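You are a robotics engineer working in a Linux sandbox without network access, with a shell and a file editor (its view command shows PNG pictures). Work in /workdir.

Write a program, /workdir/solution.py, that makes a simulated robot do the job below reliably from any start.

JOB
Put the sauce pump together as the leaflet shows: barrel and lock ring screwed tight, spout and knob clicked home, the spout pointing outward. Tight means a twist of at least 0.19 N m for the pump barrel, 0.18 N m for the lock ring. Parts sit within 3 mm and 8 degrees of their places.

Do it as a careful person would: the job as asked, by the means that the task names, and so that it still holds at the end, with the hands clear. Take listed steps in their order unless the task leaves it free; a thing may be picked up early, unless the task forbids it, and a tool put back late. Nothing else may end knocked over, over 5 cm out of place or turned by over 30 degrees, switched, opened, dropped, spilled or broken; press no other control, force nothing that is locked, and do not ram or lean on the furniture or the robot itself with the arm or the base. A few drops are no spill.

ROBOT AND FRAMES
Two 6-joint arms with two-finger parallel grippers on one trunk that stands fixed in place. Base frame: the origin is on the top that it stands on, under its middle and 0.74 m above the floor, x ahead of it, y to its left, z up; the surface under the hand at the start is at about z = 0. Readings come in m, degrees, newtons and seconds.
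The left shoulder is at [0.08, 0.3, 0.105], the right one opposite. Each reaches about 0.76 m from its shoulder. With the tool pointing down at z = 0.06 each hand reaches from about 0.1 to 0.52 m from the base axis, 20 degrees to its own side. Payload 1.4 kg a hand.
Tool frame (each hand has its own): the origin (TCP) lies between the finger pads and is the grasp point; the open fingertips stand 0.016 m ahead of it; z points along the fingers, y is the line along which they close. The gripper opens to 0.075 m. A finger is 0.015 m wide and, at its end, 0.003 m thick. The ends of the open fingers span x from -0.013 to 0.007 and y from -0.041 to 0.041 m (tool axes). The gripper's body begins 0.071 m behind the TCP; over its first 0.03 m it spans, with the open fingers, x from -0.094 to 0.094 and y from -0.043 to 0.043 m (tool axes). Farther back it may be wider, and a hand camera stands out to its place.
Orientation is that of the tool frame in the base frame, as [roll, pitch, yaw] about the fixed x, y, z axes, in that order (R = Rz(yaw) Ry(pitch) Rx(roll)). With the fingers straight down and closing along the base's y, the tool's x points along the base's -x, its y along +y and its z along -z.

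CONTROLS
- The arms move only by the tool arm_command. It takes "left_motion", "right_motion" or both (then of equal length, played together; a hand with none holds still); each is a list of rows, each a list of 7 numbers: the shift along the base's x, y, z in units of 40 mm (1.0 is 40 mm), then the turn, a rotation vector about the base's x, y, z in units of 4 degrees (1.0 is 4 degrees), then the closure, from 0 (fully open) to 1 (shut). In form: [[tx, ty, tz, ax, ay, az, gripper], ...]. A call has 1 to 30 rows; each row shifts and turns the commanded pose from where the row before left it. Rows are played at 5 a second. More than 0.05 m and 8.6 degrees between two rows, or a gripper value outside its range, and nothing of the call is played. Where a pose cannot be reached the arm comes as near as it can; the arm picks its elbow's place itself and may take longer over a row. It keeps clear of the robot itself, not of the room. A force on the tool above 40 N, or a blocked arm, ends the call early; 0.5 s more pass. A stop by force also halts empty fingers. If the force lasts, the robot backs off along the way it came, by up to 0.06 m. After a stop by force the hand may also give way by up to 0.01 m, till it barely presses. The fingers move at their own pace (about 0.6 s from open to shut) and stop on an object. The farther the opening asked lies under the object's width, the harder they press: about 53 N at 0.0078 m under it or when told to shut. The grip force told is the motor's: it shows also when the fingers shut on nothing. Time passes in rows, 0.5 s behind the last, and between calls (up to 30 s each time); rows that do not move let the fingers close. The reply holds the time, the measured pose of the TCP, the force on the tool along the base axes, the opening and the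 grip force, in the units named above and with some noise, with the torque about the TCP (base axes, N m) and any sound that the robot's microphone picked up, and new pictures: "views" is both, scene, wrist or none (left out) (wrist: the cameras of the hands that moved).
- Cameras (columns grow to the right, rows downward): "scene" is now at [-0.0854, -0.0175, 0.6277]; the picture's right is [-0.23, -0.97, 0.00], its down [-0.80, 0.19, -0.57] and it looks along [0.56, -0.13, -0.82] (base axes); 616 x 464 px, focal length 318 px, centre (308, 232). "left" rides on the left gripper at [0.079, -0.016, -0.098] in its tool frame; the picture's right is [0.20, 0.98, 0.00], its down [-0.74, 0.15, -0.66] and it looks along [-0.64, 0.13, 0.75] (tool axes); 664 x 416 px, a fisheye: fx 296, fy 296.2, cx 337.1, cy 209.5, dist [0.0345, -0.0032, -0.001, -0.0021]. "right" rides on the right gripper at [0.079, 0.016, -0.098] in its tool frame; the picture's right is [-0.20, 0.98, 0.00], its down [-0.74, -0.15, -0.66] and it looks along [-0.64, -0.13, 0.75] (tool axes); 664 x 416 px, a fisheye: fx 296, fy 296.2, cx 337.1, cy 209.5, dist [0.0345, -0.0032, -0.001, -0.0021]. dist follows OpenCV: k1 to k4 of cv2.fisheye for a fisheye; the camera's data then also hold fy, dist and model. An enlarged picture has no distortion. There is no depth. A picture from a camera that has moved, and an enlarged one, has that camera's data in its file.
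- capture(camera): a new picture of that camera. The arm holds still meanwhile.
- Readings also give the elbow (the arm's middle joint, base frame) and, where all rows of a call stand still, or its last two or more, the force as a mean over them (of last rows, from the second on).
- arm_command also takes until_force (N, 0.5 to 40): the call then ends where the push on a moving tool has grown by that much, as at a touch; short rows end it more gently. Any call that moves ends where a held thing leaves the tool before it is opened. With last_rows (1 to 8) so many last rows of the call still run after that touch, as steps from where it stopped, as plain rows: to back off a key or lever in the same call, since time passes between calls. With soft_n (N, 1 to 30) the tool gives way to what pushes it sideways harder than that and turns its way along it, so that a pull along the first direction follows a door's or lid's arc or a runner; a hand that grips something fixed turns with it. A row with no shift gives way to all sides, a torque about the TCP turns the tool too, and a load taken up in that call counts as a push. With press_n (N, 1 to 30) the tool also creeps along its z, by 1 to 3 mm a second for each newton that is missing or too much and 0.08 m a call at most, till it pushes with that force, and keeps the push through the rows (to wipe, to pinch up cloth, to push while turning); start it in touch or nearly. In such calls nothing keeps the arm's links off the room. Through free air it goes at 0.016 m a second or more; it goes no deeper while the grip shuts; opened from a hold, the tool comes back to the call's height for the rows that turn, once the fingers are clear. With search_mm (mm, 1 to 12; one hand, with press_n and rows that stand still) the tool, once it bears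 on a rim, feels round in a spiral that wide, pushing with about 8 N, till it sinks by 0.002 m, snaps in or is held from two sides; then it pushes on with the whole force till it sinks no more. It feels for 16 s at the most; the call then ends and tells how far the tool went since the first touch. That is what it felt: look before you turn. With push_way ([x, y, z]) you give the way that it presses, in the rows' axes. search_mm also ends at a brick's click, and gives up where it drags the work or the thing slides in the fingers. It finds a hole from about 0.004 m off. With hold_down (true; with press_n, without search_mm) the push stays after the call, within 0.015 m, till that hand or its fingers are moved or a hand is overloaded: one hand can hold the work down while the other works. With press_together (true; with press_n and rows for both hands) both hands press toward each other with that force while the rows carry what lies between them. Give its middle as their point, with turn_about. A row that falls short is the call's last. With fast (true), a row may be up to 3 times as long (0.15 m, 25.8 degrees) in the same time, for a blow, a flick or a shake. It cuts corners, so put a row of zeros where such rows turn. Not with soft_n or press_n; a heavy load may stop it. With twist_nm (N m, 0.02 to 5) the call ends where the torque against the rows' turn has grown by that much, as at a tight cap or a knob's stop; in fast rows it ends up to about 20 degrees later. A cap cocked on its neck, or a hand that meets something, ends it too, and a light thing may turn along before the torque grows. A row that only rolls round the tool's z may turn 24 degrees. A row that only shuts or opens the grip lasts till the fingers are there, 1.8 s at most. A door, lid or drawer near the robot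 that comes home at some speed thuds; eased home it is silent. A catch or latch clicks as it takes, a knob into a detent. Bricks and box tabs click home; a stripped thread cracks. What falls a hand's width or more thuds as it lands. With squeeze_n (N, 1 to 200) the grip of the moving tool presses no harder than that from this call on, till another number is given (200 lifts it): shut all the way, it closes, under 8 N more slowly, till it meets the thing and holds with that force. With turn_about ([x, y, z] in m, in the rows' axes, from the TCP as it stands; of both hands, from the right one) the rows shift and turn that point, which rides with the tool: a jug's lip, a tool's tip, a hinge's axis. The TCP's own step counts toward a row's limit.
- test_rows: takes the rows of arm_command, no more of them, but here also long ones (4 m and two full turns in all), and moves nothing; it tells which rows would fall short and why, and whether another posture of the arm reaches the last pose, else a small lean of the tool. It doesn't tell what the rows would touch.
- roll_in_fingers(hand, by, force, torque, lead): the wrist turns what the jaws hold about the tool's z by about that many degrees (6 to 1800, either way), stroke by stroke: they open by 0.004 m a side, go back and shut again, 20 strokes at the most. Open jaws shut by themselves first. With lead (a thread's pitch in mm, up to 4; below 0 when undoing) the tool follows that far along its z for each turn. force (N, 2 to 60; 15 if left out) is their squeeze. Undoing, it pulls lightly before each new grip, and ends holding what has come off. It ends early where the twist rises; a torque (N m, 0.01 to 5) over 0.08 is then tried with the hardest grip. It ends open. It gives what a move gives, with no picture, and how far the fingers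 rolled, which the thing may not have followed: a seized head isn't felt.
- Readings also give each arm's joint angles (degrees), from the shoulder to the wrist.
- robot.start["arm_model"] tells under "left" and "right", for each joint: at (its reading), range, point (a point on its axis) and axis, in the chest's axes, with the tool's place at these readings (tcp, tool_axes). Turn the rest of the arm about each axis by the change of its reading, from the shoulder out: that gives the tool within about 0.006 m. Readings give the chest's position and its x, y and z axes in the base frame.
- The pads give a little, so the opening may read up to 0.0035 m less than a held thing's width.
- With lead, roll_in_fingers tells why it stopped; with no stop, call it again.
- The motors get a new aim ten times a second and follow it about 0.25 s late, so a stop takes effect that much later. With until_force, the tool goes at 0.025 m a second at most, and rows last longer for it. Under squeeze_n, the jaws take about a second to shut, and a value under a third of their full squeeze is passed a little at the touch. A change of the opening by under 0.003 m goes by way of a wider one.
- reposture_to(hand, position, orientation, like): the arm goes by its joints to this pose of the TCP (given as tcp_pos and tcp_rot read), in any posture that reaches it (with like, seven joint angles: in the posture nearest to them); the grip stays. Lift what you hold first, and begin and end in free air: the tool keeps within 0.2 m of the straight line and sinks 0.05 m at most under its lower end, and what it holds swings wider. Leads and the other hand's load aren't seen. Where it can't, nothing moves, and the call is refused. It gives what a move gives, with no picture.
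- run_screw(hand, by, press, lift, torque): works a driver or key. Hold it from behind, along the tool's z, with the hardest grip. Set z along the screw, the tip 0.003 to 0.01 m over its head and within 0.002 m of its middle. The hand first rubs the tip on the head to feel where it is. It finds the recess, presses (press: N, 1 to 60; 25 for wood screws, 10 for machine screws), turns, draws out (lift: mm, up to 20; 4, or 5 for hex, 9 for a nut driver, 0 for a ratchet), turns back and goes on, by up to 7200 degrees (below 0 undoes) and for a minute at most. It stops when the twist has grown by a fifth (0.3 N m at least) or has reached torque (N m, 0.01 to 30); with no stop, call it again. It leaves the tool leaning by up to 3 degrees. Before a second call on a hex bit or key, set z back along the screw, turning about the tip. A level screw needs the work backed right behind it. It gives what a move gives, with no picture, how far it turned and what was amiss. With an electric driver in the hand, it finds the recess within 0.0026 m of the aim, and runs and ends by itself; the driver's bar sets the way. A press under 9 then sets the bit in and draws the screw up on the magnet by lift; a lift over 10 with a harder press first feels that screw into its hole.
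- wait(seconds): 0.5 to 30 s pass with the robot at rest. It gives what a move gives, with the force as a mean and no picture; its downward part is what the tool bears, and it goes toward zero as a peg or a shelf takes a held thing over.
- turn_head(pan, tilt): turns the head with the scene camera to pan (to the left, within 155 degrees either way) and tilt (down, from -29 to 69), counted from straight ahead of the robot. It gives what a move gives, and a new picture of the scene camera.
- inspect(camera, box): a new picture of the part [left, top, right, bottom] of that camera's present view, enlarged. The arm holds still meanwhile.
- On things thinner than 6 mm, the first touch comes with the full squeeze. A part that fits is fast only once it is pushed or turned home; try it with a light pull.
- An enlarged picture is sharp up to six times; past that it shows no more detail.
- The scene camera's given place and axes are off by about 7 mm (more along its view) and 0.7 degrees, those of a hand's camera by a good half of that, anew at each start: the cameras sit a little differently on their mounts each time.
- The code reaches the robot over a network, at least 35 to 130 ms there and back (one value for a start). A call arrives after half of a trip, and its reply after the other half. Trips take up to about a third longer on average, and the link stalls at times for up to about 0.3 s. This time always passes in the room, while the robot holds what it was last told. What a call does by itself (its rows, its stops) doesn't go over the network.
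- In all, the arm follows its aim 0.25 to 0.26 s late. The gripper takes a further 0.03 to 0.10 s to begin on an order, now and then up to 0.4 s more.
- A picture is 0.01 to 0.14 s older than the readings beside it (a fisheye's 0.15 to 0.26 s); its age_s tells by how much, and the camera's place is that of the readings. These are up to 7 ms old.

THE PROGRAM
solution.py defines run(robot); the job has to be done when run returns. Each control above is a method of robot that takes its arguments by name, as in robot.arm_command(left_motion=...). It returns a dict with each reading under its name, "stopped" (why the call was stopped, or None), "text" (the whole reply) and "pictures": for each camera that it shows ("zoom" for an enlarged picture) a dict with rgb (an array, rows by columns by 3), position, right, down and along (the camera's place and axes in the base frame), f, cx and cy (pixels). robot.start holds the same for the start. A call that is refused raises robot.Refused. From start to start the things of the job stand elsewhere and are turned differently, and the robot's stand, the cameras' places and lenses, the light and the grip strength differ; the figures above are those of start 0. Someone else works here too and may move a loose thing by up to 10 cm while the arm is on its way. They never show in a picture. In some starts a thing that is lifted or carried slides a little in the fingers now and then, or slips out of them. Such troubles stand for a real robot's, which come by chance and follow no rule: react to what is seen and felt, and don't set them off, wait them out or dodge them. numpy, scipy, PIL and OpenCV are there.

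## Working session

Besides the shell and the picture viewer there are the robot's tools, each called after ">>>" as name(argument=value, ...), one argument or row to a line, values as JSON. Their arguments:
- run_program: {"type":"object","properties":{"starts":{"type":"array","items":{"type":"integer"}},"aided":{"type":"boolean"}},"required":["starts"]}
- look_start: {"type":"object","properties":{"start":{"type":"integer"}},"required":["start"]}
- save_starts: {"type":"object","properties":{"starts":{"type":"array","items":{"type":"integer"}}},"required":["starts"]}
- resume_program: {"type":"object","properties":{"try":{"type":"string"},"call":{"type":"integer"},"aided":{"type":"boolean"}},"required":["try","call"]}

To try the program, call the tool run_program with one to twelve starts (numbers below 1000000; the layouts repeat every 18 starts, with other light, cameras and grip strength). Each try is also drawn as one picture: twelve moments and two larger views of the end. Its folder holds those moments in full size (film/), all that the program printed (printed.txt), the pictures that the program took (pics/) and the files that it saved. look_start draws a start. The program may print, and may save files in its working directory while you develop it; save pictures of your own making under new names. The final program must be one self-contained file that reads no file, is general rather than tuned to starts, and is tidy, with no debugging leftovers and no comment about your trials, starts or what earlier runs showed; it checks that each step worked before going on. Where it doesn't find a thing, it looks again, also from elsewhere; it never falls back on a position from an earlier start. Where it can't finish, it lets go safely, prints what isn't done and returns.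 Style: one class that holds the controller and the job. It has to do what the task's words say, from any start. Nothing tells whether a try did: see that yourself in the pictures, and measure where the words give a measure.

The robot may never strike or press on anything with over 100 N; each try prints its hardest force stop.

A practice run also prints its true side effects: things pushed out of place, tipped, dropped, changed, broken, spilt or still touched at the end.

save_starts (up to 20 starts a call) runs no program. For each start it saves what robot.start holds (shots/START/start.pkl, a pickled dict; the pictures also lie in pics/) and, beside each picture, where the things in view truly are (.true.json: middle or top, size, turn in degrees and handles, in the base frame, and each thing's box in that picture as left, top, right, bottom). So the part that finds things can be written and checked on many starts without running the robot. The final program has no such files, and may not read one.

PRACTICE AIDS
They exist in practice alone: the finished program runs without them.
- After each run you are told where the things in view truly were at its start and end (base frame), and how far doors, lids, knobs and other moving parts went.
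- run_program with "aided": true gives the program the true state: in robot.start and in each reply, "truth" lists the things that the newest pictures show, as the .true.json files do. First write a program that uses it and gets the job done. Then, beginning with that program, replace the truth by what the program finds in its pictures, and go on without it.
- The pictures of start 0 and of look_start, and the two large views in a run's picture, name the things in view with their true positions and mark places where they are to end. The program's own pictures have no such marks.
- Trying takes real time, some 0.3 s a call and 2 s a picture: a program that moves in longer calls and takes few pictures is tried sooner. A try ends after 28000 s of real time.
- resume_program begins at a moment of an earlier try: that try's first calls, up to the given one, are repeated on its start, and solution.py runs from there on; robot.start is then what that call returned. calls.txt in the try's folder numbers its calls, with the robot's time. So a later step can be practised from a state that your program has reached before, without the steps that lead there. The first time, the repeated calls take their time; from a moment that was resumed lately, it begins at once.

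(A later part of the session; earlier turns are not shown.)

```bash
cd /workdir && cat src/20_calibration.py src/40_vision.py
```

```text
# ---------------------------------------------------------------- landmarks and calibration

TAPE_SIZE, TAPE_WIDTH = np.array([0.268, 0.568]), 0.012
PLATE_HOLES = np.array([[x, s * y, 0.0] for s in (1, -1) for y in (0.21, 0.25) for x in (0.04, 0.08)])


def tape_line(frame):
    """Points and tangents on the middle of the tape frame (x, y, yaw, depth, width)."""
    points, tangents = [], []
    for along, count in ((0, 20), (1, 40)):
        for side in (-1, 1):
            p = np.zeros((count, 3))
            p[:, along] = np.linspace(-1, 1, count) * (frame[3 + along] / 2 - 0.015)
            p[:, 1 - along] = side * frame[4 - along] / 2
            points.append(p)
            tangents.append(np.tile(np.eye(3)[along], (count, 1)))
    place = standing(frame[0], frame[1], 0, frame[2])
    return apply(place, np.vstack(points)), np.vstack(tangents) @ place[:3, :3].T


def yellow_map(picture, sigma):
    return blurred(np.clip(yellowness(picture["rgb"]) - 0.15, 0, 0.5), sigma)


def guess_tape(picture):
    """The tape frame, to a centimetre, from a whole scene picture."""
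    yellow = yellow_map(picture, 1.5)
    shifts = np.array(list(product(np.arange(0.2, 0.5, 0.008), np.arange(-0.3, 0.3, 0.008), [0.0])))
    best = []
    for yaw in np.arange(-12, 13, 2) * DEG:
        points = tape_line([0, 0, yaw, *TAPE_SIZE])[0][::2]
        score = np.nansum(sample(yellow, project(picture, shifts[:, None] + points)), 1)
        best.append((score.max(), *shifts[score.argmax(), :2], yaw))
    return np.array([*max(best)[1:], *TAPE_SIZE])


def see_tape(picture, camera, frame, reach):
    """Indices into tape_line where the tape is plainly seen, and the rays to its middle there."""
    points, tangents = tape_line(frame)
    across, step = np.cross(tangents, UP), 0.4 * MM
    offsets = np.arange(-TAPE_WIDTH / 2 - reach, TAPE_WIDTH / 2 + reach, step)
    strips = sample(picture["rgb"], project(picture, points[:, None] + offsets[:, None] * across[:, None], camera))
    found, middles = [], []
    for i in np.nonzero(np.isfinite(strips).all((1, 2)))[0]:
        yellow, grey = yellowness(strips[i]), strips[i].mean(-1)
        low, high = np.percentile(yellow, (15, 85))
        level = (low + high) / 2
        flanks = np.nonzero(np.diff(yellow > level))[0]
        if high - low < 0.4 or grey.min() < 0.55 * np.median(grey) or len(flanks) != 2 or yellow[0] > level:
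            continue
        edges = offsets[flanks] + step * (level - yellow[flanks]) / (yellow[flanks + 1] - yellow[flanks])
        if abs(edges[1] - edges[0] - TAPE_WIDTH) < 3 * MM:
            found.append(i)
            middles.append(points[i] + edges.mean() * across[i])
    return np.array(found, int), unit(apply(inverse(camera), np.reshape(middles, (-1, 3))))


def see_plate_holes(tiles):
    """Rays to the holes in the arms' base plates, as (index into PLATE_HOLES, ray)."""
    found = []
    for tile in tiles:
        grey = tile["rgb"].mean(-1)
        bright = (grey > 1.45 * cv2.medianBlur(grey.astype(np.uint8), 31)).astype(np.uint8)
        _, _, stats, centres = cv2.connectedComponentsWithStats(bright)
        for (_, _, width, height, area), centre in zip(stats[1:], centres[1:] + 0.5):
            spot = on_plane(tile, centre)
            size = 0.0056 * tile["f"] / ((spot - tile["pose"][:3, 3]) @ tile["pose"][:3, 2])
            round_hole = 0.7 < min(width, height) / size and max(width, height) / size < 1.5 and area > 0.5 * size ** 2
            if round_hole and norm(PLATE_HOLES - spot).min() < 0.04:
                found.append((spot, sight_lines(tile, centre)))
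    matches = []
    for first in (0, 4) if found else ():
        misses = np.array([spot for spot, _ in found])[:, None] - PLATE_HOLES[first:first + 4]
        shift = max(misses.reshape(-1, 3), key=lambda s: (norm(misses - s) < 0.005).any(0).sum() - 60 * norm(s))
        fits = norm(misses - shift) < 0.005
        if fits.any(0).sum() >= 3:
            matches += [(first + hole, found[k][1]) for k, hole in zip(*np.nonzero(fits))]
    return matches


def calibrate_scene(whole, tiles):
    """The true pose of the scene camera and the tape frame, or None if the landmarks are missing."""
    holes = see_plate_holes(tiles)
    if len({hole for hole, _ in holes}) < 5:
        return None
    spots, hole_rays = PLATE_HOLES[[hole for hole, _ in holes]], np.array([ray for _, ray in holes])
    camera, frame = whole["pose"], guess_tape(whole)
    x, seen, rays = np.r_[np.zeros(6), frame], [], []

    def residuals(x, with_holes):
        trial = camera @ nudge(x)
        points, tangents = tape_line(x[6:])
        hole_misses = np.cross(unit(apply(inverse(trial), spots)), hole_rays).ravel()
        return np.r_[1200 * off_line(trial, points[seen], tangents[seen], rays), 2400 * with_holes * hole_misses,
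                     x[:3] / 0.02, x[3:6] / 0.04, (x[9:] - TAPE_SIZE) / 0.002]

    for reach, with_holes in ((0.016, 0), (0.012, 1), (0.008, 1)):
        views = [see_tape(tile, camera @ nudge(x), x[6:], reach) for tile in tiles]
        seen, rays = (np.concatenate(column) for column in zip(*views))
        if len(seen) < 30:
            return None
        x = robust_fit(lambda x: residuals(x, with_holes), x).x
    return camera @ nudge(x), x[6:]


# An arm's errors: its base (6), joint zeros (6), sag under load (6) and the camera's mount (6).
ERROR_SPREAD = np.repeat([0.012, 0.02, 0.04, 0.006, 0.004, 0.01], [3, 3, 6, 6, 3, 3])
Sighting = namedtuple("Sighting", "joints load points tangents rays")


def camera_pose(hand, errors, joints, load):
    """Where the hand camera truly is at these joint readings."""
    tool = link_frames(hand, joints + errors[6:12] + errors[12:18] * load)[-1]
    return nudge(errors[:6]) @ tool @ nominal_mount(hand) @ nudge(errors[18:])


def aim_at_tape(picture, camera, frame, doubt):
    """The camera pose, turned by about doubt at most, from which the tape is seen as in the picture."""
    points, tangents = tape_line(frame)
    pivot = np.array([0.0, 0.0, 0.12])
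    turns = np.array(list(product(np.linspace(-2, 2, 13) * doubt, repeat=3)))
    seen = np.einsum("kji,nj->kni", rotation(turns), apply(inverse(camera), points) - pivot) + pivot
    score = np.nansum(sample(yellow_map(picture, 3), project(picture, seen, np.eye(4))), 1)
    turn = turns[np.argmax(score - 0.5 * (norm(turns) / doubt) ** 2)]
    x = np.r_[pivot - rotation(turn) @ pivot, turn]
    for reach in (0.014, 0.014, 0.008):
        found, rays = see_tape(picture, camera @ nudge(x), frame, reach)
        if len(found) < 12:
            return None
        x = robust_fit(lambda x: np.r_[300 * off_line(camera @ nudge(x), points[found], tangents[found], rays),
                                       x[:3] / 0.02, x[3:] / 0.2], x).x
    return camera @ nudge(x)


def sight_tape(hand, picture, errors, frame, search=0.0):
    """What a hand picture shows of the tape, which is looked for up to the angle search from its expected place."""
    load = gravity_load(hand, picture["joints"])
    camera = camera_pose(hand, errors, picture["joints"], load)
    camera = aim_at_tape(picture, camera, frame, search) if search else camera
    if camera is None:
        return None
    found, rays = see_tape(picture, camera, frame, 0.007)
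    points, tangents = tape_line(frame)
    return Sighting(picture["joints"], load, points[found], tangents[found], rays)


def fit_arm(hand, sightings, errors):
    """The arm's errors that explain the sightings, and how many pixels are left unexplained."""
    def residuals(x):
        misses = [300 * off_line(camera_pose(hand, x, s.joints, s.load), s.points, s.tangents, s.rays) for s in sightings]
        return np.concatenate(misses + [0.6 * x / ERROR_SPREAD])

    fit = robust_fit(residuals, errors, 0.5)
    return fit.x, np.median(np.abs(fit.fun))


def calibrate_arm(hand, pictures, frame):
    """The arm's errors from hand pictures of the tape frame, or None if these do not agree."""
    errors, sightings = np.zeros(24), []
    for picture in pictures:
        sighting = sight_tape(hand, picture, errors, frame, (4 if len(sightings) < 4 else 1.5) * DEG)
        if sighting is not None:
            sightings.append(sighting)
            errors = fit_arm(hand, sightings, errors)[0] if len(sightings) in (4, 8) else errors
    if len(sightings) < 6:
        return None
    errors = fit_arm(hand, sightings, errors)[0]
    sightings = [sight_tape(hand, picture, errors, frame) for picture in pictures]
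    errors, left = fit_arm(hand, sightings, errors)
    return errors if left < 0.5 and sum(len(s.rays) > 15 for s in sightings) >= 6 else None


# The outline of a fingertip as the hand camera sees it, in mm from the middle of its inner face.
FINGER_OUTLINE = np.array([(-32.2, 0.9, -17.2), (-16.3, 0.3, 2.8), (-4.2, -0.1, 14), (6, -0.1, 14), (6, 2.8, 14),
                           (6, 7.6, -12.7), (6, 13.7, -27.2)]) * MM


def calibrate_mount(hand, errors, pictures):
    """The hand camera's pose in the frame of the fingers, from pictures taken with the jaws open."""
    steady = np.percentile([picture["rgb"] for picture in pictures], 85, axis=0).astype(np.float32)
    picture = dict(pictures[0], rgb=steady, pose=nominal_mount(hand) @ nudge(errors[18:]))
    along = np.linspace(0.15, 0.85, 8)[:, None, None]
    points = (FINGER_OUTLINE[:-1] + along * np.diff(FINGER_OUTLINE, axis=0)).reshape(-1, 3) + (0, FULL_OPENING / 2, 0)
    tangents = np.tile(unit(np.diff(FINGER_OUTLINE, axis=0)), (len(along), 1))
    points, tangents = (np.vstack([v, v * (1, -1, 1)]) for v in (points, tangents))
    field = blurred(edge_field(np.minimum(steady, np.median(steady) * 0.7), 1.2), 1)
    shifts = np.array(list(product(np.arange(-4, 5), np.arange(-4, 5), np.arange(-16, 17)))) * MM
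    scores = agreement(field, project(picture, points - shifts[:, None]), edge_normals(picture, points, tangents)[1])
    camera, shift = picture["pose"], shifts[scores.mean(1).argmax()]
    for reach in (1.2 * MM, 0.8 * MM):
        rays, weights = nearest_edges(dict(picture, pose=shifted(camera, shift)), points, tangents, reach)
        shift = robust_fit(lambda s: 300 * weights * off_line(shifted(camera, s), points, tangents, rays), shift).x
    return shifted(camera, shift)


# ---------------------------------------------------------------- finding shapes in pictures

LAMP_WAY = np.array([-0.6, 0.0, 0.8])


def edge_field(rgb, sigma):
    """For each pixel, the doubled direction of its edge as a vector whose length tends to 1.
    Soft shadows hardly count."""
    smooth = blurred(rgb, sigma)
    level = (smooth.mean(-1, keepdims=True) + 30) / 130
    gx, gy = (cv2.Sobel(smooth, -1, k, 1 - k, scale=1 / 8) / level for k in (1, 0))
    xx, xy, yy = (gx * gx).mean(-1), (gx * gy).mean(-1), (gy * gy).mean(-1)
    slope = np.sqrt(xx + yy) + 1e-6
    crest = np.maximum(slope - 0.9 * blurred(np.minimum(slope, 5 / sigma), 2.5 * sigma), 0) ** 2
    return np.dstack([xx - yy, 2 * xy]) * (crest / (crest + (0.8 / sigma) ** 2) / slope ** 2)[..., None]


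def edge_normals(picture, points, tangents):
    pixels = project(picture, points)
    along = unit(project(picture, points + 1e-4 * tangents) - pixels)
    return pixels, np.stack([-along[..., 1], along[..., 0]], -1)


def agreement(field, pixels, normals):
    """From -1 to 1: how well the picture's edges run across these normals at these pixels."""
    doubled = np.stack([normals[..., 0] ** 2 - normals[..., 1] ** 2, 2 * normals[..., 0] * normals[..., 1]], -1)
    return np.nan_to_num((sample(field, pixels) * doubled).sum(-1))


def pixels_per_metre(picture, point):
    return picture["f"] / norm(point - picture["pose"][:3, 3])


def nearest_edges(picture, points, tangents, reach):
    """Rays to the edges next to outline points, and weights from 0 to 1 for how plain these are."""
    pixels, normals = edge_normals(picture, points, tangents)
    span = max(2.0, reach * pixels_per_metre(picture, points.mean(0)))
    step = max(0.5, span / 8)
    offsets = np.arange(-10, 11) * step
    strips = sample(blurred(picture["rgb"], max(0.8, step)), pixels[:, None] + offsets[:, None] * normals[:, None])
    slope = norm(strips[:, 2:] - strips[:, :-2]) / (strips[:, 1:-1].mean(-1) + 30) * 40 / min(step, 1)
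    slope = np.nan_to_num(slope)
    left, middle, right = slope[:, :-2], slope[:, 1:-1], slope[:, 2:]
    plain = np.where((middle > left) & (middle >= right), middle / (middle + 3), 0)
    best = np.arange(len(points)), np.argmax(plain * np.exp(-(offsets[2:-2] / span) ** 2), 1)
    peak = 0.5 * (left - right)[best] / np.minimum((left - 2 * middle + right)[best], -1e-6)
    found = pixels + (offsets[2:-2][best[1]] + step * np.clip(peak, -0.5, 0.5))[:, None] * normals
    return sight_lines(picture, found), plain[best] ** 2


def seen_outline(picture, shape, T, hidden=None, spacing=0.0025):
    """The outline that the picture should show of a shape at T, in the base frame."""
    eye = picture["pose"][:3, 3]
    points, tangents = outline(shape, apply(inverse(T), eye), spacing)
    points, tangents = apply(T, points), tangents @ T[:3, :3].T
    pixels = project(picture, points)
    keep = ((pixels > 3) & (pixels < np.array(picture["rgb"].shape[1::-1]) - 3)).all(1)
    if hidden is not None:
        keep &= hidden(sight_steps(points, eye)).min(1) > 0.3 * MM
    return points[keep], tangents[keep]


def polish(picture, shape, T, pivot, spread, hidden=None, x=np.zeros(6), reaches=(1.2 * MM, 0.7 * MM, 0.5 * MM)):
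    """Moves the shape from T, along and about the axes of pivot, onto the edges nearest to it."""
    def move(x):
        return pivot @ nudge(x) @ inverse(pivot)

    for reach in reaches:
        points, tangents = seen_outline(picture, shape, move(x) @ T, hidden)
        if len(points) < 8:
            break
        rays, weights = nearest_edges(picture, points, tangents, reach)
        depth, back = norm(points - picture["pose"][:3, 3]), inverse(move(x))

        def residuals(x):
            M = move(x) @ back
            misses = off_line(picture["pose"], apply(M, points), tangents @ M[:3, :3].T, rays) * depth
            return np.r_[weights * misses / MM, 0.3 * x / spread]

        x = least_squares(residuals, x, loss="cauchy", f_scale=0.3 * reach / MM, x_scale=spread, max_nfev=8).x
    return x


def fit_score(picture, shape, T, hidden=None):
    """How well the shape's outline at T lies on edges, from -1 to 1; 0 if it is out of sight."""
    points, tangents = seen_outline(picture, shape, T, hidden)
    if len(points) < 12:
        return 0.0
    sigma = max(1.0, 0.2 * MM * pixels_per_metre(picture, T[:3, 3]))
    return agreement(cached_field(picture, sigma, sigma / 2), *edge_normals(picture, points, tangents)).mean()


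def cached_field(picture, sigma, spread):
    key = (round(sigma * 2) / 2, 2 ** (round(2 * np.log2(spread)) / 2))
    fields = picture.setdefault("fields", {})
    if key not in fields:
        fields[key] = blurred(edge_field(picture["rgb"], key[0]), key[1])
    return fields[key]


def locate(picture, shape, T, pivot, spread, hidden=None):
    """The pose of a shape that stands near T, give or take spread along and about the axes of pivot,
    with its fit_score."""
    spread = np.maximum(spread, 1e-6)
    points, tangents = seen_outline(picture, shape, T, hidden)
    if len(points) < 12:
        return T, 0.0
    thin = slice(None, None, len(points) // 120 + 1)
    normals, local = edge_normals(picture, points, tangents)[1][thin], apply(inverse(pivot), points)[thin]
    scale, chance = pixels_per_metre(picture, points.mean(0)), np.random.default_rng(0)
    sway = np.r_[np.ones(3), np.full(3, norm(local).mean())] * spread
    trials = np.zeros((1, 6))
    for blur, jitter in ((1.0 * MM, 1.3), (0.7 * MM, 1.5 * MM / sway), (0.4 * MM, 0.7 * MM / sway), (0.25 * MM, 0.3 * MM / sway)):
        jitter = jitter if len(trials) == 1 else np.minimum(jitter, 0.4)
        trials = np.vstack([trials, trials[chance.integers(len(trials), size=2000)] + chance.normal(size=(2000, 6)) * jitter])
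        moved = np.einsum("kij,nj->kni", rotation(trials[:, 3:] * spread[3:]), local) + (trials[:, :3] * spread[:3])[:, None]
        field = cached_field(picture, max(1.0, 0.2 * MM * scale), max(0.7, blur * scale))
        score = agreement(field, project(picture, moved, inverse(pivot) @ picture["pose"]), normals).mean(1)
        trials = trials[np.argsort(-score * np.exp(-0.01 * (trials ** 2).sum(1)))[:int(80 * blur / MM)]]
    T = pivot @ nudge(polish(picture, shape, T, pivot, spread, hidden, trials[0] * spread)) @ inverse(pivot) @ T
    return T, fit_score(picture, shape, T, hidden)


def colour_masks(picture, spots):
    """Where the picture has each look of the parts, judged against the bench, which most spots show."""
    if "masks" not in picture:
        bench = np.nanmedian(sample(picture["rgb"], project(picture, spots[::7])), 0)
        rgb = (picture["rgb"] / bench).astype(np.float32)
        r, g, b = np.moveaxis(blurred(rgb, 0.8) + 0.05, -1, 0)
        grey, mm = rgb.mean(-1), MM * pixels_per_metre(picture, spots.mean(0))
        masks = {"red": r > 1.7 * np.maximum(g, b), "yellow": (g > 1.9 * b) & (r > g) & (r < 1.7 * g),
                 "green": (g > 1.35 * r) & (g > 1.15 * b), "black": grey < 0.5}
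        steel = ~np.any(list(masks.values()), 0)
        masks.update(steel=steel, white=steel & (grey > 0.9 * blurred(grey, 25 * mm)) & (grey > 0.85),
                     wire=blurred(np.abs(grey - blurred(grey, 1.5 * mm)), 3 * mm) > 0.035)
        picture["masks"] = {colour: mask.astype(np.float32) for colour, mask in masks.items()}
    return picture["masks"]


def colour_probes(shape):
    """Points at which a picture from above shows the shape's colour."""
    b = next(b for b in shape.blocks if not b.half.any())
    return rim(b._replace(radius=b.radius - 2.5 * MM), b.high, 0.01)[0]


def round_core(shape):
    """The part of a shape that looks the same however it is turned."""
    blocks, bores = ([b for b in group if not b.half.any() and b.x == 0] for group in (shape.blocks, shape.bores))
    return shape._replace(blocks=blocks, bores=bores, wire=None)


def candidates(picture, shape, spots, solids, count):
    """The likeliest of the spots (x, y, 0) for a standing shape, well apart, best first."""
    probes, core, eye = colour_probes(shape), round_core(shape), picture["pose"][:3, 3]
    mask = colour_masks(picture, spots)[shape.colour]
    colour = np.nan_to_num(sample(mask, project(picture, spots[:, None] + probes))).mean(1)
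    keep = colour > 0.3
    keep[keep] = floor_distance(solids, spots[keep]) > 0.7 * norm(surface(core)[:, :2]).max()
    spots, score = spots[keep], np.minimum(colour[keep] / 0.7, 1)
    if not len(spots):
        return []
    field = cached_field(picture, 1.0, max(0.7, 0.7 * MM * pixels_per_metre(picture, spots.mean(0))))
    cells = np.floor(spots[:, 0] / 0.06) * 100 + np.floor(spots[:, 1] / 0.06)
    for inside in (cells == cell for cell in np.unique(cells)):
        middle = spots[inside].mean(0)
        points, tangents = outline(core, eye - middle, 0.005)
        normals = edge_normals(picture, points + middle, tangents)[1]
        score[inside] *= agreement(field, project(picture, spots[inside, None] + points), normals).mean(1)
    best = []
    while len(best) < count and score.max() > 0.1:
        spot = spots[score.argmax()]
        score[norm(spots - spot) < 0.008] = 0
        if (distance_to(solids, sight_steps(spot + probes, eye)).min(1) > 0).mean() > 0.4:
            best.append(spot)
    return best


def best_heading(picture, shape, spot):
    """The standing pose at this spot whose turn fits the picture best."""
    field = cached_field(picture, 1.0, max(0.7, 1.2 * MM * pixels_per_metre(picture, spot)))
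    points, tangents = outline(shape, UP, 0.005)
    poses = [standing(*spot, yaw) for yaw in np.arange(0, 360, 2) * DEG]
    return max(poses, key=lambda T: agreement(field, *edge_normals(picture, apply(T, points), tangents @ T[:3, :3].T)).mean())


def mosaic(whole, tiles, f=1200.0):
    """Enlarged pictures of one camera joined into one, all as bright as its whole picture."""
    picture = {"pose": whole["pose"], "f": f, "cx": 0.96 * f, "cy": 0.52 * f}
    size = (int(1.92 * f), int(1.06 * f))
    total, weight = np.zeros((*size[::-1], 3), np.float32), np.full((*size[::-1], 1), 1e-6, np.float32)
    for tile in tiles:
        height, width = tile["rgb"].shape[:2]
        grid = np.array(list(product(range(10, width, 20), range(10, height, 20))), float)
        same = (grid - (tile["cx"], tile["cy"])) * whole["f"] / tile["f"] + (whole["cx"], whole["cy"])
        gain = np.nanmedian((sample(whole["rgb"], same) + 1) / (sample(tile["rgb"], grid) + 1), 0).astype(np.float32)
        k = f / tile["f"]
        onto = np.array([[k, 0, picture["cx"] - 0.5 - k * (tile["cx"] - 0.5)], [0, k, picture["cy"] - 0.5 - k * (tile["cy"] - 0.5)]])
        inner = np.pad(np.ones((height - 2, width - 2), np.uint8), 1)
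        fade = cv2.warpAffine(cv2.distanceTransform(inner, cv2.DIST_L1, 3), onto, size)[..., None]
        total += fade * gain * cv2.warpAffine(tile["rgb"], onto, size, borderMode=cv2.BORDER_REPLICATE)
        weight += fade
    return dict(picture, rgb=total / weight)


def standing_spread(shape, shift, turn):
    """The doubt in the pose of a shape that stands flat on the bench."""
    round_shape = shape.wire is None and all(b.x == 0 for b in shape.blocks) and (shape.pipe is None or len(shape.pipe) == 1)
    return np.array([shift, shift, 1e-6, 1e-6, 1e-6, 1e-6 if round_shape else turn])


def find_ball(picture, shape, spots, solids):
    """A ball is known by the glint of the lamps in it, whose size goes with its own."""
    radius, eye, grey = shape.pipe[0, 3], picture["pose"][:3, 3], picture["rgb"].mean(-1)
    window = 2 * int(0.008 * pixels_per_metre(picture, spots.mean(0))) + 1
    around = cv2.medianBlur(np.clip(grey, 1, 255).astype(np.uint8), min(window, 99)).astype(np.float32)
    bench = np.nanmedian(sample(grey, project(picture, spots[::7])))
    hot = ((blurred(grey, 0.7) > 1.45 * around + 10) & (around > 0.45 * bench) & (around < 1.15 * bench)).astype(np.uint8)
    count, blobs, _, centres = cv2.connectedComponentsWithStats(cv2.dilate(hot, np.ones((3, 3))))
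    found, areas = [(None, 0.0)], np.bincount(blobs[hot > 0], minlength=count)
    for area, pixel, peak in zip(areas[1:], centres[1:] + 0.5, maximum(grey / around, blobs, range(1, count))):
        mirror = radius * unit(unit(eye - on_plane(picture, pixel)) + LAMP_WAY)
        glint = on_plane(picture, pixel, radius + mirror[2])
        T = standing(*(glint - mirror)[:2])
        likely = np.exp(-3 * np.log((area + 0.1) / (0.35 * (radius * pixels_per_metre(picture, glint)) ** 2)) ** 2)
        if (peak > 1.9 and likely > 0.3 and norm(spots - T[:3, 3]).min() < 3 * MM and floor_distance(solids, T[None, :3, 3]) > 0.6 * radius
                and distance_to(solids, sight_steps(glint[None], eye)).min() > 1.5 * MM):
            T, score = locate(picture, shape, T, T, standing_spread(shape, 0.6 * MM, 0), lambda points: distance_to(solids, points))
            found.append((T, (score + 0.2) * likely))
    return max(found, key=lambda f: f[1])


def find_standing(picture, shape, spots, solids):
    """The best pose for a shape that stands at one of the spots among solids, and a score up to 1."""
    if not shape.blocks:
        return find_ball(picture, shape, spots, solids)
    found, spread = [(None, 0.0)], standing_spread(shape, 1.5 * MM, 3 * DEG)
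    for spot in candidates(picture, shape, spots, solids, 5):
        T = best_heading(picture, shape, spot) if spread[5] > 1e-5 else standing(*spot)
        found.append(locate(picture, shape, T, T, spread, lambda points: distance_to(solids, points)))
    return max(found, key=lambda f: f[1])


def leaflet_walls(picture, frame):
    """Points on the leaflets, which stand behind the tape frame and lean back."""
    xs, ys = frame[0] + frame[3] / 2 + np.arange(0.008, 0.2, 0.002), np.arange(-0.9, 0.9, 0.015)
    bench = np.median(sample(picture["rgb"], project(picture, tape_line(frame * (1, 1, 1, 0.7, 0.7))[0])), 0)
    light = np.nan_to_num(sample(picture["rgb"], project(picture, np.array([[(x, y, 0) for x in xs] for y in ys]))) / bench).min(-1)
    rise = light[:, 6:50] - light[:, :44]
    paper = median_filter((rise.max(1) > 0.2) & (np.percentile(light[:, 50:], 70, axis=1) > 1.1), 7)
    edge, (sheets, count), points = xs[3 + np.argmax(rise > 0.5 * rise.max(1, keepdims=True), 1)], label(paper), []
    for on in (sheets == k + 1 for k in range(count)):
        slope = np.clip(siegelslopes(edge[on], ys[on])[0], -0.06, 0.06) if on.sum() > 3 else 0.0
        front = np.percentile(edge[on] - slope * ys[on], 30)
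        points += [(front + slope * y + 0.5 * z, y, z) for y in ys[on] for z in np.arange(0, 0.28, 0.015)]
    return np.reshape(points, (-1, 3))


def bench_spots(frame, walls):
    """Places where a part may stand: before the leaflets, and not in the next kit's frame on the right."""
    xs, ys = np.arange(-0.05, frame[0] + 0.25, 0.002), np.arange(-0.6, 0.6, 0.002)
    feet = walls[walls[:, 2] == 0]
    ends = [feet[np.abs(feet[:, 1] - y) < 0.01, 0].min(initial=1.0) - 0.008 for y in ys]
    spots = np.array([(x, y, 0.0) for y, end in zip(ys, ends) for x in xs[xs < end]])
    next_frame = (spots[:, 1] < frame[1] - 0.38) & (spots[:, 0] > frame[0] - 0.125)
    return spots[~next_frame & (floor_distance(FIXTURES, spots) > 0)]


def next_kit(frame):
    """Points over the parts of the next kit, which are all low."""
    return np.array(list(product(frame[0] + np.arange(-0.13, 0.15, 0.02), frame[1] - np.arange(0.39, 0.8, 0.02), (0.02, 0.05))))
```

```bash
cd /workdir && cat src/50_planning.py src/60_controller.py
```

```text
# ---------------------------------------------------------------- planning

Arm = namedtuple("Arm", "hand errors mount")
Load = namedtuple("Load", "name place")      # a held part and its pose in the tool frame
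SURFACES = {name: surface(shape) for name, shape in SHAPES.items()}
FIXTURE_POINTS = np.vstack([apply(T, surface(shape, 0.015)) for shape, T in FIXTURES])
HAND_CORNERS = MM * np.array([(x, y, z) for y in (-50, 50) for x, z in ((-94, -58), (8, -58))]
                             + [(x, 0, z) for x, z in ((84, -76), (104, -84), (112, -104), (-92, -58), (-33, -17))])


def tool_pose(arm, q):
    """Where the fingers truly are at these joint readings."""
    return camera_pose(arm.hand, arm.errors, q, gravity_load(arm.hand, q)) @ inverse(arm.mount)


def joints_for(arm, T):
    """The joint readings at which the fingers truly are at T."""
    drawn = inverse(nudge(arm.errors[:6])) @ T @ arm.mount @ inverse(nominal_mount(arm.hand) @ nudge(arm.errors[18:]))
    q = joint_angles(arm.hand, drawn) - arm.errors[6:12]
    return q - arm.errors[12:18] * gravity_load(arm.hand, q)


def joint_room(q):
    return np.minimum(q - JOINT_LOW, JOINT_HIGH - q).min()


def between(A, B, share):
    """The pose at this share of the straight way from A to B."""
    turn = rotation(share * rotation_vector(B[:3, :3] @ A[:3, :3].T))
    return pose(turn @ A[:3, :3], A[:3, 3] + share * (B - A)[:3, 3])


def gap(A, B):
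    """The distance and the angle between two poses."""
    return norm((B - A)[:3, 3]), norm(rotation_vector(B[:3, :3] @ A[:3, :3].T))


def hand_clearance(hand, T, opening, obstacles, load=None):
    """How far the fingers, the gripper's body and the load keep from obstacle points; 0.03 if farther."""
    local = apply(inverse(T), obstacles)
    near = local[(np.abs(local - (0.008, 0, -0.09)) < (0.135, 0.11, 0.135)).all(1)]
    gaps = [finger_distance(near, opening), body_distance(hand, near) - 3 * MM, apply(T, HAND_CORNERS)[:, 2] - 3 * MM]
    if load is not None:
        shape, local = SHAPES[load.name], apply(inverse(load.place), local)
        gaps.append(distance(shape._replace(bores=()), local[norm(local) < extent(shape) + 0.03]))
    return np.concatenate(gaps).min(initial=0.03)


def arm_clearance(hand, q, obstacles):
    """How far the forearm and the wrist keep from obstacle points, and the hand from the upper arm."""
    frames = link_frames(hand, q)
    lift, elbow, pitch, wrist = (F[:3, 3] for F in frames[1:5])
    high = obstacles[obstacles[:, 2] > min(pitch[2], wrist[2]) - 0.13]
    rods = ((elbow, pitch, 0.04), (pitch, wrist, 0.036), (wrist, apply(frames[4], (-0.065, 0, 0)), 0.033))
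    own = rod_distance(apply(frames[-1], HAND_CORNERS), lift, elbow, 0.045)
    return np.concatenate([rod_distance(high, *rod) for rod in rods] + [own]).min(initial=0.03)


def travel_clearance(arm, q, opening, obstacles, load):
    """The least gap at these joint readings, the bench included."""
    T = tool_pose(arm, q)
    lowest = apply(T, [(x, y * (opening / 2 + 0.003), FINGER_TIP) for x in (-0.007, 0.007) for y in (-1, 1)])[:, 2].min()
    if load is not None:
        lowest = min(lowest, apply(T @ load.place, SURFACES[load.name])[:, 2].min())
    return min(lowest, hand_clearance(arm.hand, T, opening, obstacles, load), arm_clearance(arm.hand, q, obstacles))


def joint_steps(hand, knots, step):
    """Joint angles along the knots, so close that no part of the hand goes much farther than step."""
    path = []
    for a, b in zip(knots, knots[1:]):
        shift, turn = gap(link_frames(hand, a)[-1], link_frames(hand, b)[-1])
        count = int(max(shift, 0.22 * turn, 0.2 * np.abs(b - a).max(), 0.35 * abs(b[0] - a[0])) / step) + 1
        path += list(a + (b - a) * np.arange(1, count + 1)[:, None] / count)
    return path


def free_way(arm, start, goal, opening, obstacles, load):
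    """Knots of a short way in joint space that keeps clear of the obstacles, or None."""
    def clearance(q):
        return travel_clearance(arm, q, opening, obstacles, load)

    def clear(a, b):
        steps = joint_steps(arm.hand, [a, b], 0.01)
        for q in steps[len(steps) // 2::4] + steps:
            places = link_frames(arm.hand, q)[-1][:3, 3]
            if clearance(q) < min([0.016] + [room - MM + 0.1 * norm(places - end) for end, room in ends]):
                return False
        return True

    def raised(q, height):
        return np.clip(joints_for(arm, shifted(tool_pose(arm, q), UP * height)), JOINT_LOW + DEG, JOINT_HIGH - DEG)

    ends = [(link_frames(arm.hand, q)[-1][:3, 3], clearance(q)) for q in (start, goal)]
    heights = [tool_pose(arm, q)[2, 3] for q in (start, goal)]
    ways = [[start, goal]]
    for level in np.arange(min(heights) + 0.02, 0.36, 0.025):
        ways.append([start] + [raised(q, level - z) for q, z in zip((start, goal), heights) if z < level] + [goal])
    chance = np.random.default_rng(0)
    for _ in range(150):
        sway = chance.normal(size=6) * (20, 20, 12, 8, 5, 20) * DEG
        vias = [raised(q, chance.uniform(0, 0.15)) + sway * chance.uniform() for q in (start, goal)]
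        ways.append([start, *np.clip(vias, JOINT_LOW + DEG, JOINT_HIGH - DEG), goal])
    return next((way for way in ways if all(clear(a, b) for a, b in zip(way, way[1:]))), None)


# Where the fingers take a part: at x on its own axes, between two heights, across a width (mm),
# with a force (N), and turned by which angles against it.
Grip = namedtuple("Grip", "x low high width force turns", defaults=((0,),))
GRIPS = {"foot": Grip(26, 2.5, 16, 56, 45, (0, 180)), "large ball": Grip(0, 2.5, 16.5, 19, 15), "small ball": Grip(0, 2, 11, 13, 15),
         "barrel": Grip(0, 72, 99, 37, 45), "spring": Grip(0, 18, 35, 28, 15), "plunger": Grip(0, 68, 97, 12, 25),
         "gasket": Grip(0, 2, 7, 52, 15), "lid": Grip(0, 5, 13, 50, 35, range(0, 360, 15)), "spout": Grip(0, 86, 110, 18, 45, (0, 180)),
         "ring": Grip(0, 3, 18, 49, 35), "collar": Grip(0, 2, 9, 24, 15), "second collar": Grip(0, 2, 9, 24, 15),
         "knob": Grip(0, 4, 20, 34, 35)}
PITCH = 0.002
TILTS = (0, 10, 20, 30, -10)
Approach = namedtuple("Approach", "merit place opening")


def is_round(name):
    return len(GRIPS[name].turns) == 1


def top(name):
    return SURFACES[name][:, 2].max()


def grasp(name, turn, tilt):
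    """The tool's pose in the frame of a part that it holds with the jaws level."""
    grip, R = GRIPS[name], tool_axes(turn * DEG, tilt * DEG)
    middle = (grip.low + min(grip.high, grip.low + 20)) / 2 * MM
    height = grip.low * MM - min(R[2] @ (x, 0, FINGER_TIP) for x in (-0.005, 0.005))
    along = (middle - height + R[2, 0] * MM) / R[2, 2]
    return pose(R, np.array([grip.x * MM, 0, middle]) - R @ (-MM, 0, along))


def turned_copies(name, T):
    """The poses that are as good as T for this part."""
    return [T @ standing(0, 0, 0, yaw * DEG) for yaw in (range(0, 360, 15) if is_round(name) else (0,))]


def posture_merit(arm, T, lift):
    """How easy it is for the arm to come straight down onto T; None if it cannot."""
    low, high = joints_for(arm, T), joints_for(arm, shifted(T, UP * lift))
    room = min(joint_room(low), joint_room(high))
    return None if room < 1.5 * DEG else min(room / (12 * DEG), 1) - 0.4 * abs(low[4]) - 0.25 * abs(low[5])


def best_approach(arm, name, places, held, lift, obstacles, spares=(0.016, 0.008)):
    """Of the part's places, the one where the arm can best open and shut its fingers on it, and rise by lift."""
    width, best = GRIPS[name].width * MM, None
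    near = obstacles[norm(obstacles[:, :2] - places[0][:2, 3]) < 0.3]
    merits = [(posture_merit(arm, place @ held, lift), k) for k, place in enumerate(places)]
    for merit, k in sorted((entry for entry in merits if entry[0] is not None), reverse=True):
        if best is not None and merit + 2 < best.merit:
            break
        T = places[k] @ held
        if arm_clearance(arm.hand, joints_for(arm, T), obstacles) < 0.012:
            continue
        for spare in spares:
            room = min(hand_clearance(arm.hand, shifted(T, UP * z), opening, near)
                       for z, opening in ((0, width), (0, width + spare), (lift / 2, width + spare), (lift, width + spare)))
            total = merit + 1.5 * min(room / 0.012, 1) + 0.5 * spare / spares[0]
            if room > 2 * MM and (best is None or total > best.merit):
                best = Approach(total, places[k], width + spare)
            if room > 0.012:
                break
    return best


# ---------------------------------------------------------------- the controller and the job

PARKED = {hand: np.array([105 * side, 8, 68, 80, 0, 0]) * DEG for hand, side in SIDE.items()}
SEARCH_ORDER = ("lid", "stand", "spout", "barrel", "foot", "plunger", "gasket", "knob", "ring", "collar", "second collar",
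                "spring", "large ball", "small ball")
# Poses for calibrating a hand: reach, swing toward the middle, roll, tilt (degrees) and height.
HIGH_POSES = ((0.17, 0, 35, 25, 0.2), (0.2, 10, 0, 15, 0.17), (0.2, 25, 60, 0, 0.165), (0.3, 25, 70, 15, 0.18),
              (0.33, 20, 100, 25, 0.22), (0.4, 45, 60, 25, 0.19), (0.32, 50, 0, 15, 0.18), (0.27, 65, 0, 30, 0.24),
              (0.36, 65, -95, 25, 0.2), (0.33, 70, -60, 10, 0.17), (0.2, 50, -50, 5, 0.17), (0.13, 45, -20, 10, 0.165))
LOW_POSES = ((0.15, 30, 0, 0, 0.06), (0.2, 0, 70, 10, 0.06), (0.36, 5, 90, 0, 0.06), (0.46, 25, 90, 20, 0.06),
             (0.3, 35, -30, 20, 0.06), (0.45, 55, 20, 15, 0.06), (0.33, 68, 0, 0, 0.06), (0.33, 68, -70, 0, 0.1),
             (0.2, 70, -80, 0, 0.06))


class Trouble(Exception):
    """A step did not go as planned."""


class PumpAssembler:
    def __init__(self, robot):
        self.robot, self.state = robot, robot.start
        self.arms = {hand: Arm(hand, np.zeros(24), nominal_mount(hand)) for hand in SIDE}
        self.opening = {hand: FULL_OPENING for hand in SIDE}
        self.load = {hand: None for hand in SIDE}
        self.parts = {}
        self.scene_camera = self.frame = self.whole = self.spots = None
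        self.surroundings = FIXTURE_POINTS

    # ------------------------------------------------------------ readings and motion

    def call(self, name, **arguments):
        reply = getattr(self.robot, name)(**arguments)
        if "clock" in reply:
            self.state = reply
        return reply

    def reading(self, hand):
        return pose(Rotation.from_euler("xyz", self.state[hand + "_tcp_rot"], degrees=True).as_matrix(), self.state[hand + "_tcp_pos"])

    def joints(self, hand):
        return joint_angles(hand, self.reading(hand))

    def tool(self, hand):
        return tool_pose(self.arms[hand], self.joints(hand))

    def width(self, hand):
        return self.state[hand + "_width"]

    def play(self, hand, path, rest=0, **options):
        """Takes the arm through a list of joint angles, one to a row, and holds it for rest rows."""
        poses = [self.reading(hand)] + [link_frames(hand, q)[-1] for q in path]
        closure = float(np.clip(1 - self.opening[hand] / FULL_OPENING, 0, 1))
        rows = [[*(B - A)[:3, 3] / 0.04, *rotation_vector(B[:3, :3] @ A[:3, :3].T) / (4 * DEG), closure]
                for A, B in zip(poses, poses[1:])] + [[0.0] * 6 + [closure]] * rest
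        for first in range(0, len(rows), 30):
            reply = self.call("arm_command", **{hand + "_motion": np.array(rows[first:first + 30]).tolist()}, **options)
            if reply["stopped"]:
                break
        return reply

    def move(self, hand, T, step=0.008, **options):
        """Moves the fingers straight to T, by about step in a row."""
        start = self.tool(hand)
        shift, turn = gap(start, T)
        count = int(max(shift / step, turn / (4 * DEG))) + 1
        path = [joints_for(self.arms[hand], between(start, T, (k + 1) / count)) for k in range(count)]
        return self.play(hand, path, **options)

    def obstacles(self, without=()):
        return np.vstack([self.surroundings] + [apply(T, SURFACES[name]) for name, T in self.parts.items() if name not in without])

    def travel(self, hand, goal):
        """Takes the arm through free air to the goal's joint angles."""
        way = free_way(self.arms[hand], self.joints(hand), goal, self.opening[hand], self.obstacles(), self.load[hand])
        if way is None:
            raise Trouble(f"the {hand} arm finds no free way")
        stopped = self.play(hand, joint_steps(hand, way, 0.025), rest=1)["stopped"]
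        if stopped:
            raise Trouble(f"the {hand} arm was stopped on its way: {stopped}")

    def park(self, hand):
        if np.abs(self.joints(hand) - PARKED[hand]).max() > 3 * DEG:
            self.travel(hand, PARKED[hand])

    def set_opening(self, hand, opening, **options):
        self.opening[hand] = min(opening, FULL_OPENING)
        return self.play(hand, [], rest=1, **options)

    # ------------------------------------------------------------ seeing

    def camera(self, name):
        return self.scene_camera if name == "scene" else self.tool(name) @ self.arms[name].mount

    def picture(self, camera, box=None):
        """A whole or an enlarged picture, with the camera's true pose."""
        if box is None:
            picture = self.call("capture", camera=camera)["pictures"][camera]
        else:
            picture = self.call("inspect", camera=camera, box=[int(round(side)) for side in box])["pictures"]["zoom"]
        picture = dict(picture, rgb=np.asarray(picture["rgb"], np.float32), pose=self.camera(camera))
        if camera != "scene":
            picture["joints"] = self.joints(camera)
        return picture

    def close_up(self, camera, points):
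        """An enlarged picture of the place of these points."""
        lens = self.robot.start["pictures"][camera]
        size = np.array(np.shape(lens["rgb"])[1::-1])
        pixels = project(lens, points, self.camera(camera))
        half = np.clip(0.55 * np.ptp(pixels, axis=0) + 8, size / 12, size / 2)
        middle = np.clip((pixels.max(0) + pixels.min(0)) / 2, half, size - half)
        return self.picture(camera, (*(middle - half), *(middle + half)))

    def tiles(self):
        """A whole scene picture, and enlarged ones that cover the bench."""
        whole = self.picture("scene")
        centre, size = np.array([whole["cx"], whole["cy"]]), np.array(whole["rgb"].shape[1::-1])
        half = size * whole["f"] / 2400
        middles = [np.clip(centre + whole["f"] * np.array([u, v]), half, size - half)
                   for v in (-0.31, 0.03, 0.37) for u in (-0.69, -0.23, 0.23, 0.69)]
        return whole, [self.picture("scene", (*(middle - half), *(middle + half))) for middle in middles]

    def solids(self, without=()):
        return [(SHAPES[name], T) for name, T in self.parts.items() if name not in without]

    def survey(self):
        """Swings the arms aside, calibrates the scene camera and finds the parts."""
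        for hand in SIDE:
            self.move(hand, pose(tool_axes(0, 20 * DEG), self.tool(hand)[:3, 3] + (-0.03, 0, 0.09)), 0.025)
            self.park(hand)
        view = self.call("turn_head", pan=0, tilt=60)["pictures"]["scene"]
        self.scene_camera = pose(Rotation.from_matrix(np.array([view["right"], view["down"], view["along"]]).T).as_matrix(), view["position"])
        whole, tiles = self.tiles()
        self.scene_camera, self.frame = calibrate_scene(whole, tiles)
        whole["pose"] = self.scene_camera
        walls = leaflet_walls(whole, self.frame)
        self.spots = bench_spots(self.frame, walls)
        self.surroundings = np.vstack([FIXTURE_POINTS, walls, next_kit(self.frame)])
        picture = mosaic(whole, tiles)
        for name in SEARCH_ORDER:
            if name == "spout":
                T = self.parts["stand"] @ pose(rot_y(2 * DEG), (-MM, 0, 4 * MM))
                T, score = locate(picture, SHAPES[name], T, T, np.array([0.7 * MM, 0.7 * MM, 0.3 * MM, 0.01, 0.01, 0.1]))
            else:
                T, score = find_standing(picture, SHAPES[name], self.spots, self.solids())
            if T is not None:
                self.parts[name] = T

    def pictures_from(self, hand, poses):
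        """Hand pictures from these calibration poses, each raised as far as the parts under it need."""
        pictures, side, obstacles = [], SIDE[hand], self.obstacles()
        for reach, swing, roll, tilt, height in poses:
            R = tool_axes(-side * swing * DEG, tilt * DEG) @ rot_z(side * roll * DEG)
            T = pose(R, shoulder(hand) * (1, 1, 0) + rot_z(-side * swing * DEG) @ (reach, 0, height))
            for q in (joint_angles(hand, shifted(T, UP * rise)) for rise in (0, 0.02, 0.04, 0.06)):
                if joint_room(q) > 0 and travel_clearance(self.arms[hand], q, FULL_OPENING, obstacles, None) > 0.025:
                    self.travel(hand, q)
                    pictures.append(self.picture(hand))
                    break
        return pictures

    def calibrate(self, hand):
        """Finds the arm's errors and its camera's mount from pictures of the tape frame."""
        pictures = self.pictures_from(hand, HIGH_POSES)
        errors = calibrate_arm(hand, pictures, self.frame)
        self.arms[hand] = Arm(hand, errors, calibrate_mount(hand, errors, pictures))
        pictures += self.pictures_from(hand, LOW_POSES)
        for _ in range(2):
            errors = fit_arm(hand, [sight_tape(hand, picture, errors, self.frame) for picture in pictures], errors)[0]
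        self.arms[hand] = Arm(hand, errors, calibrate_mount(hand, errors, pictures))
        self.park(hand)
```

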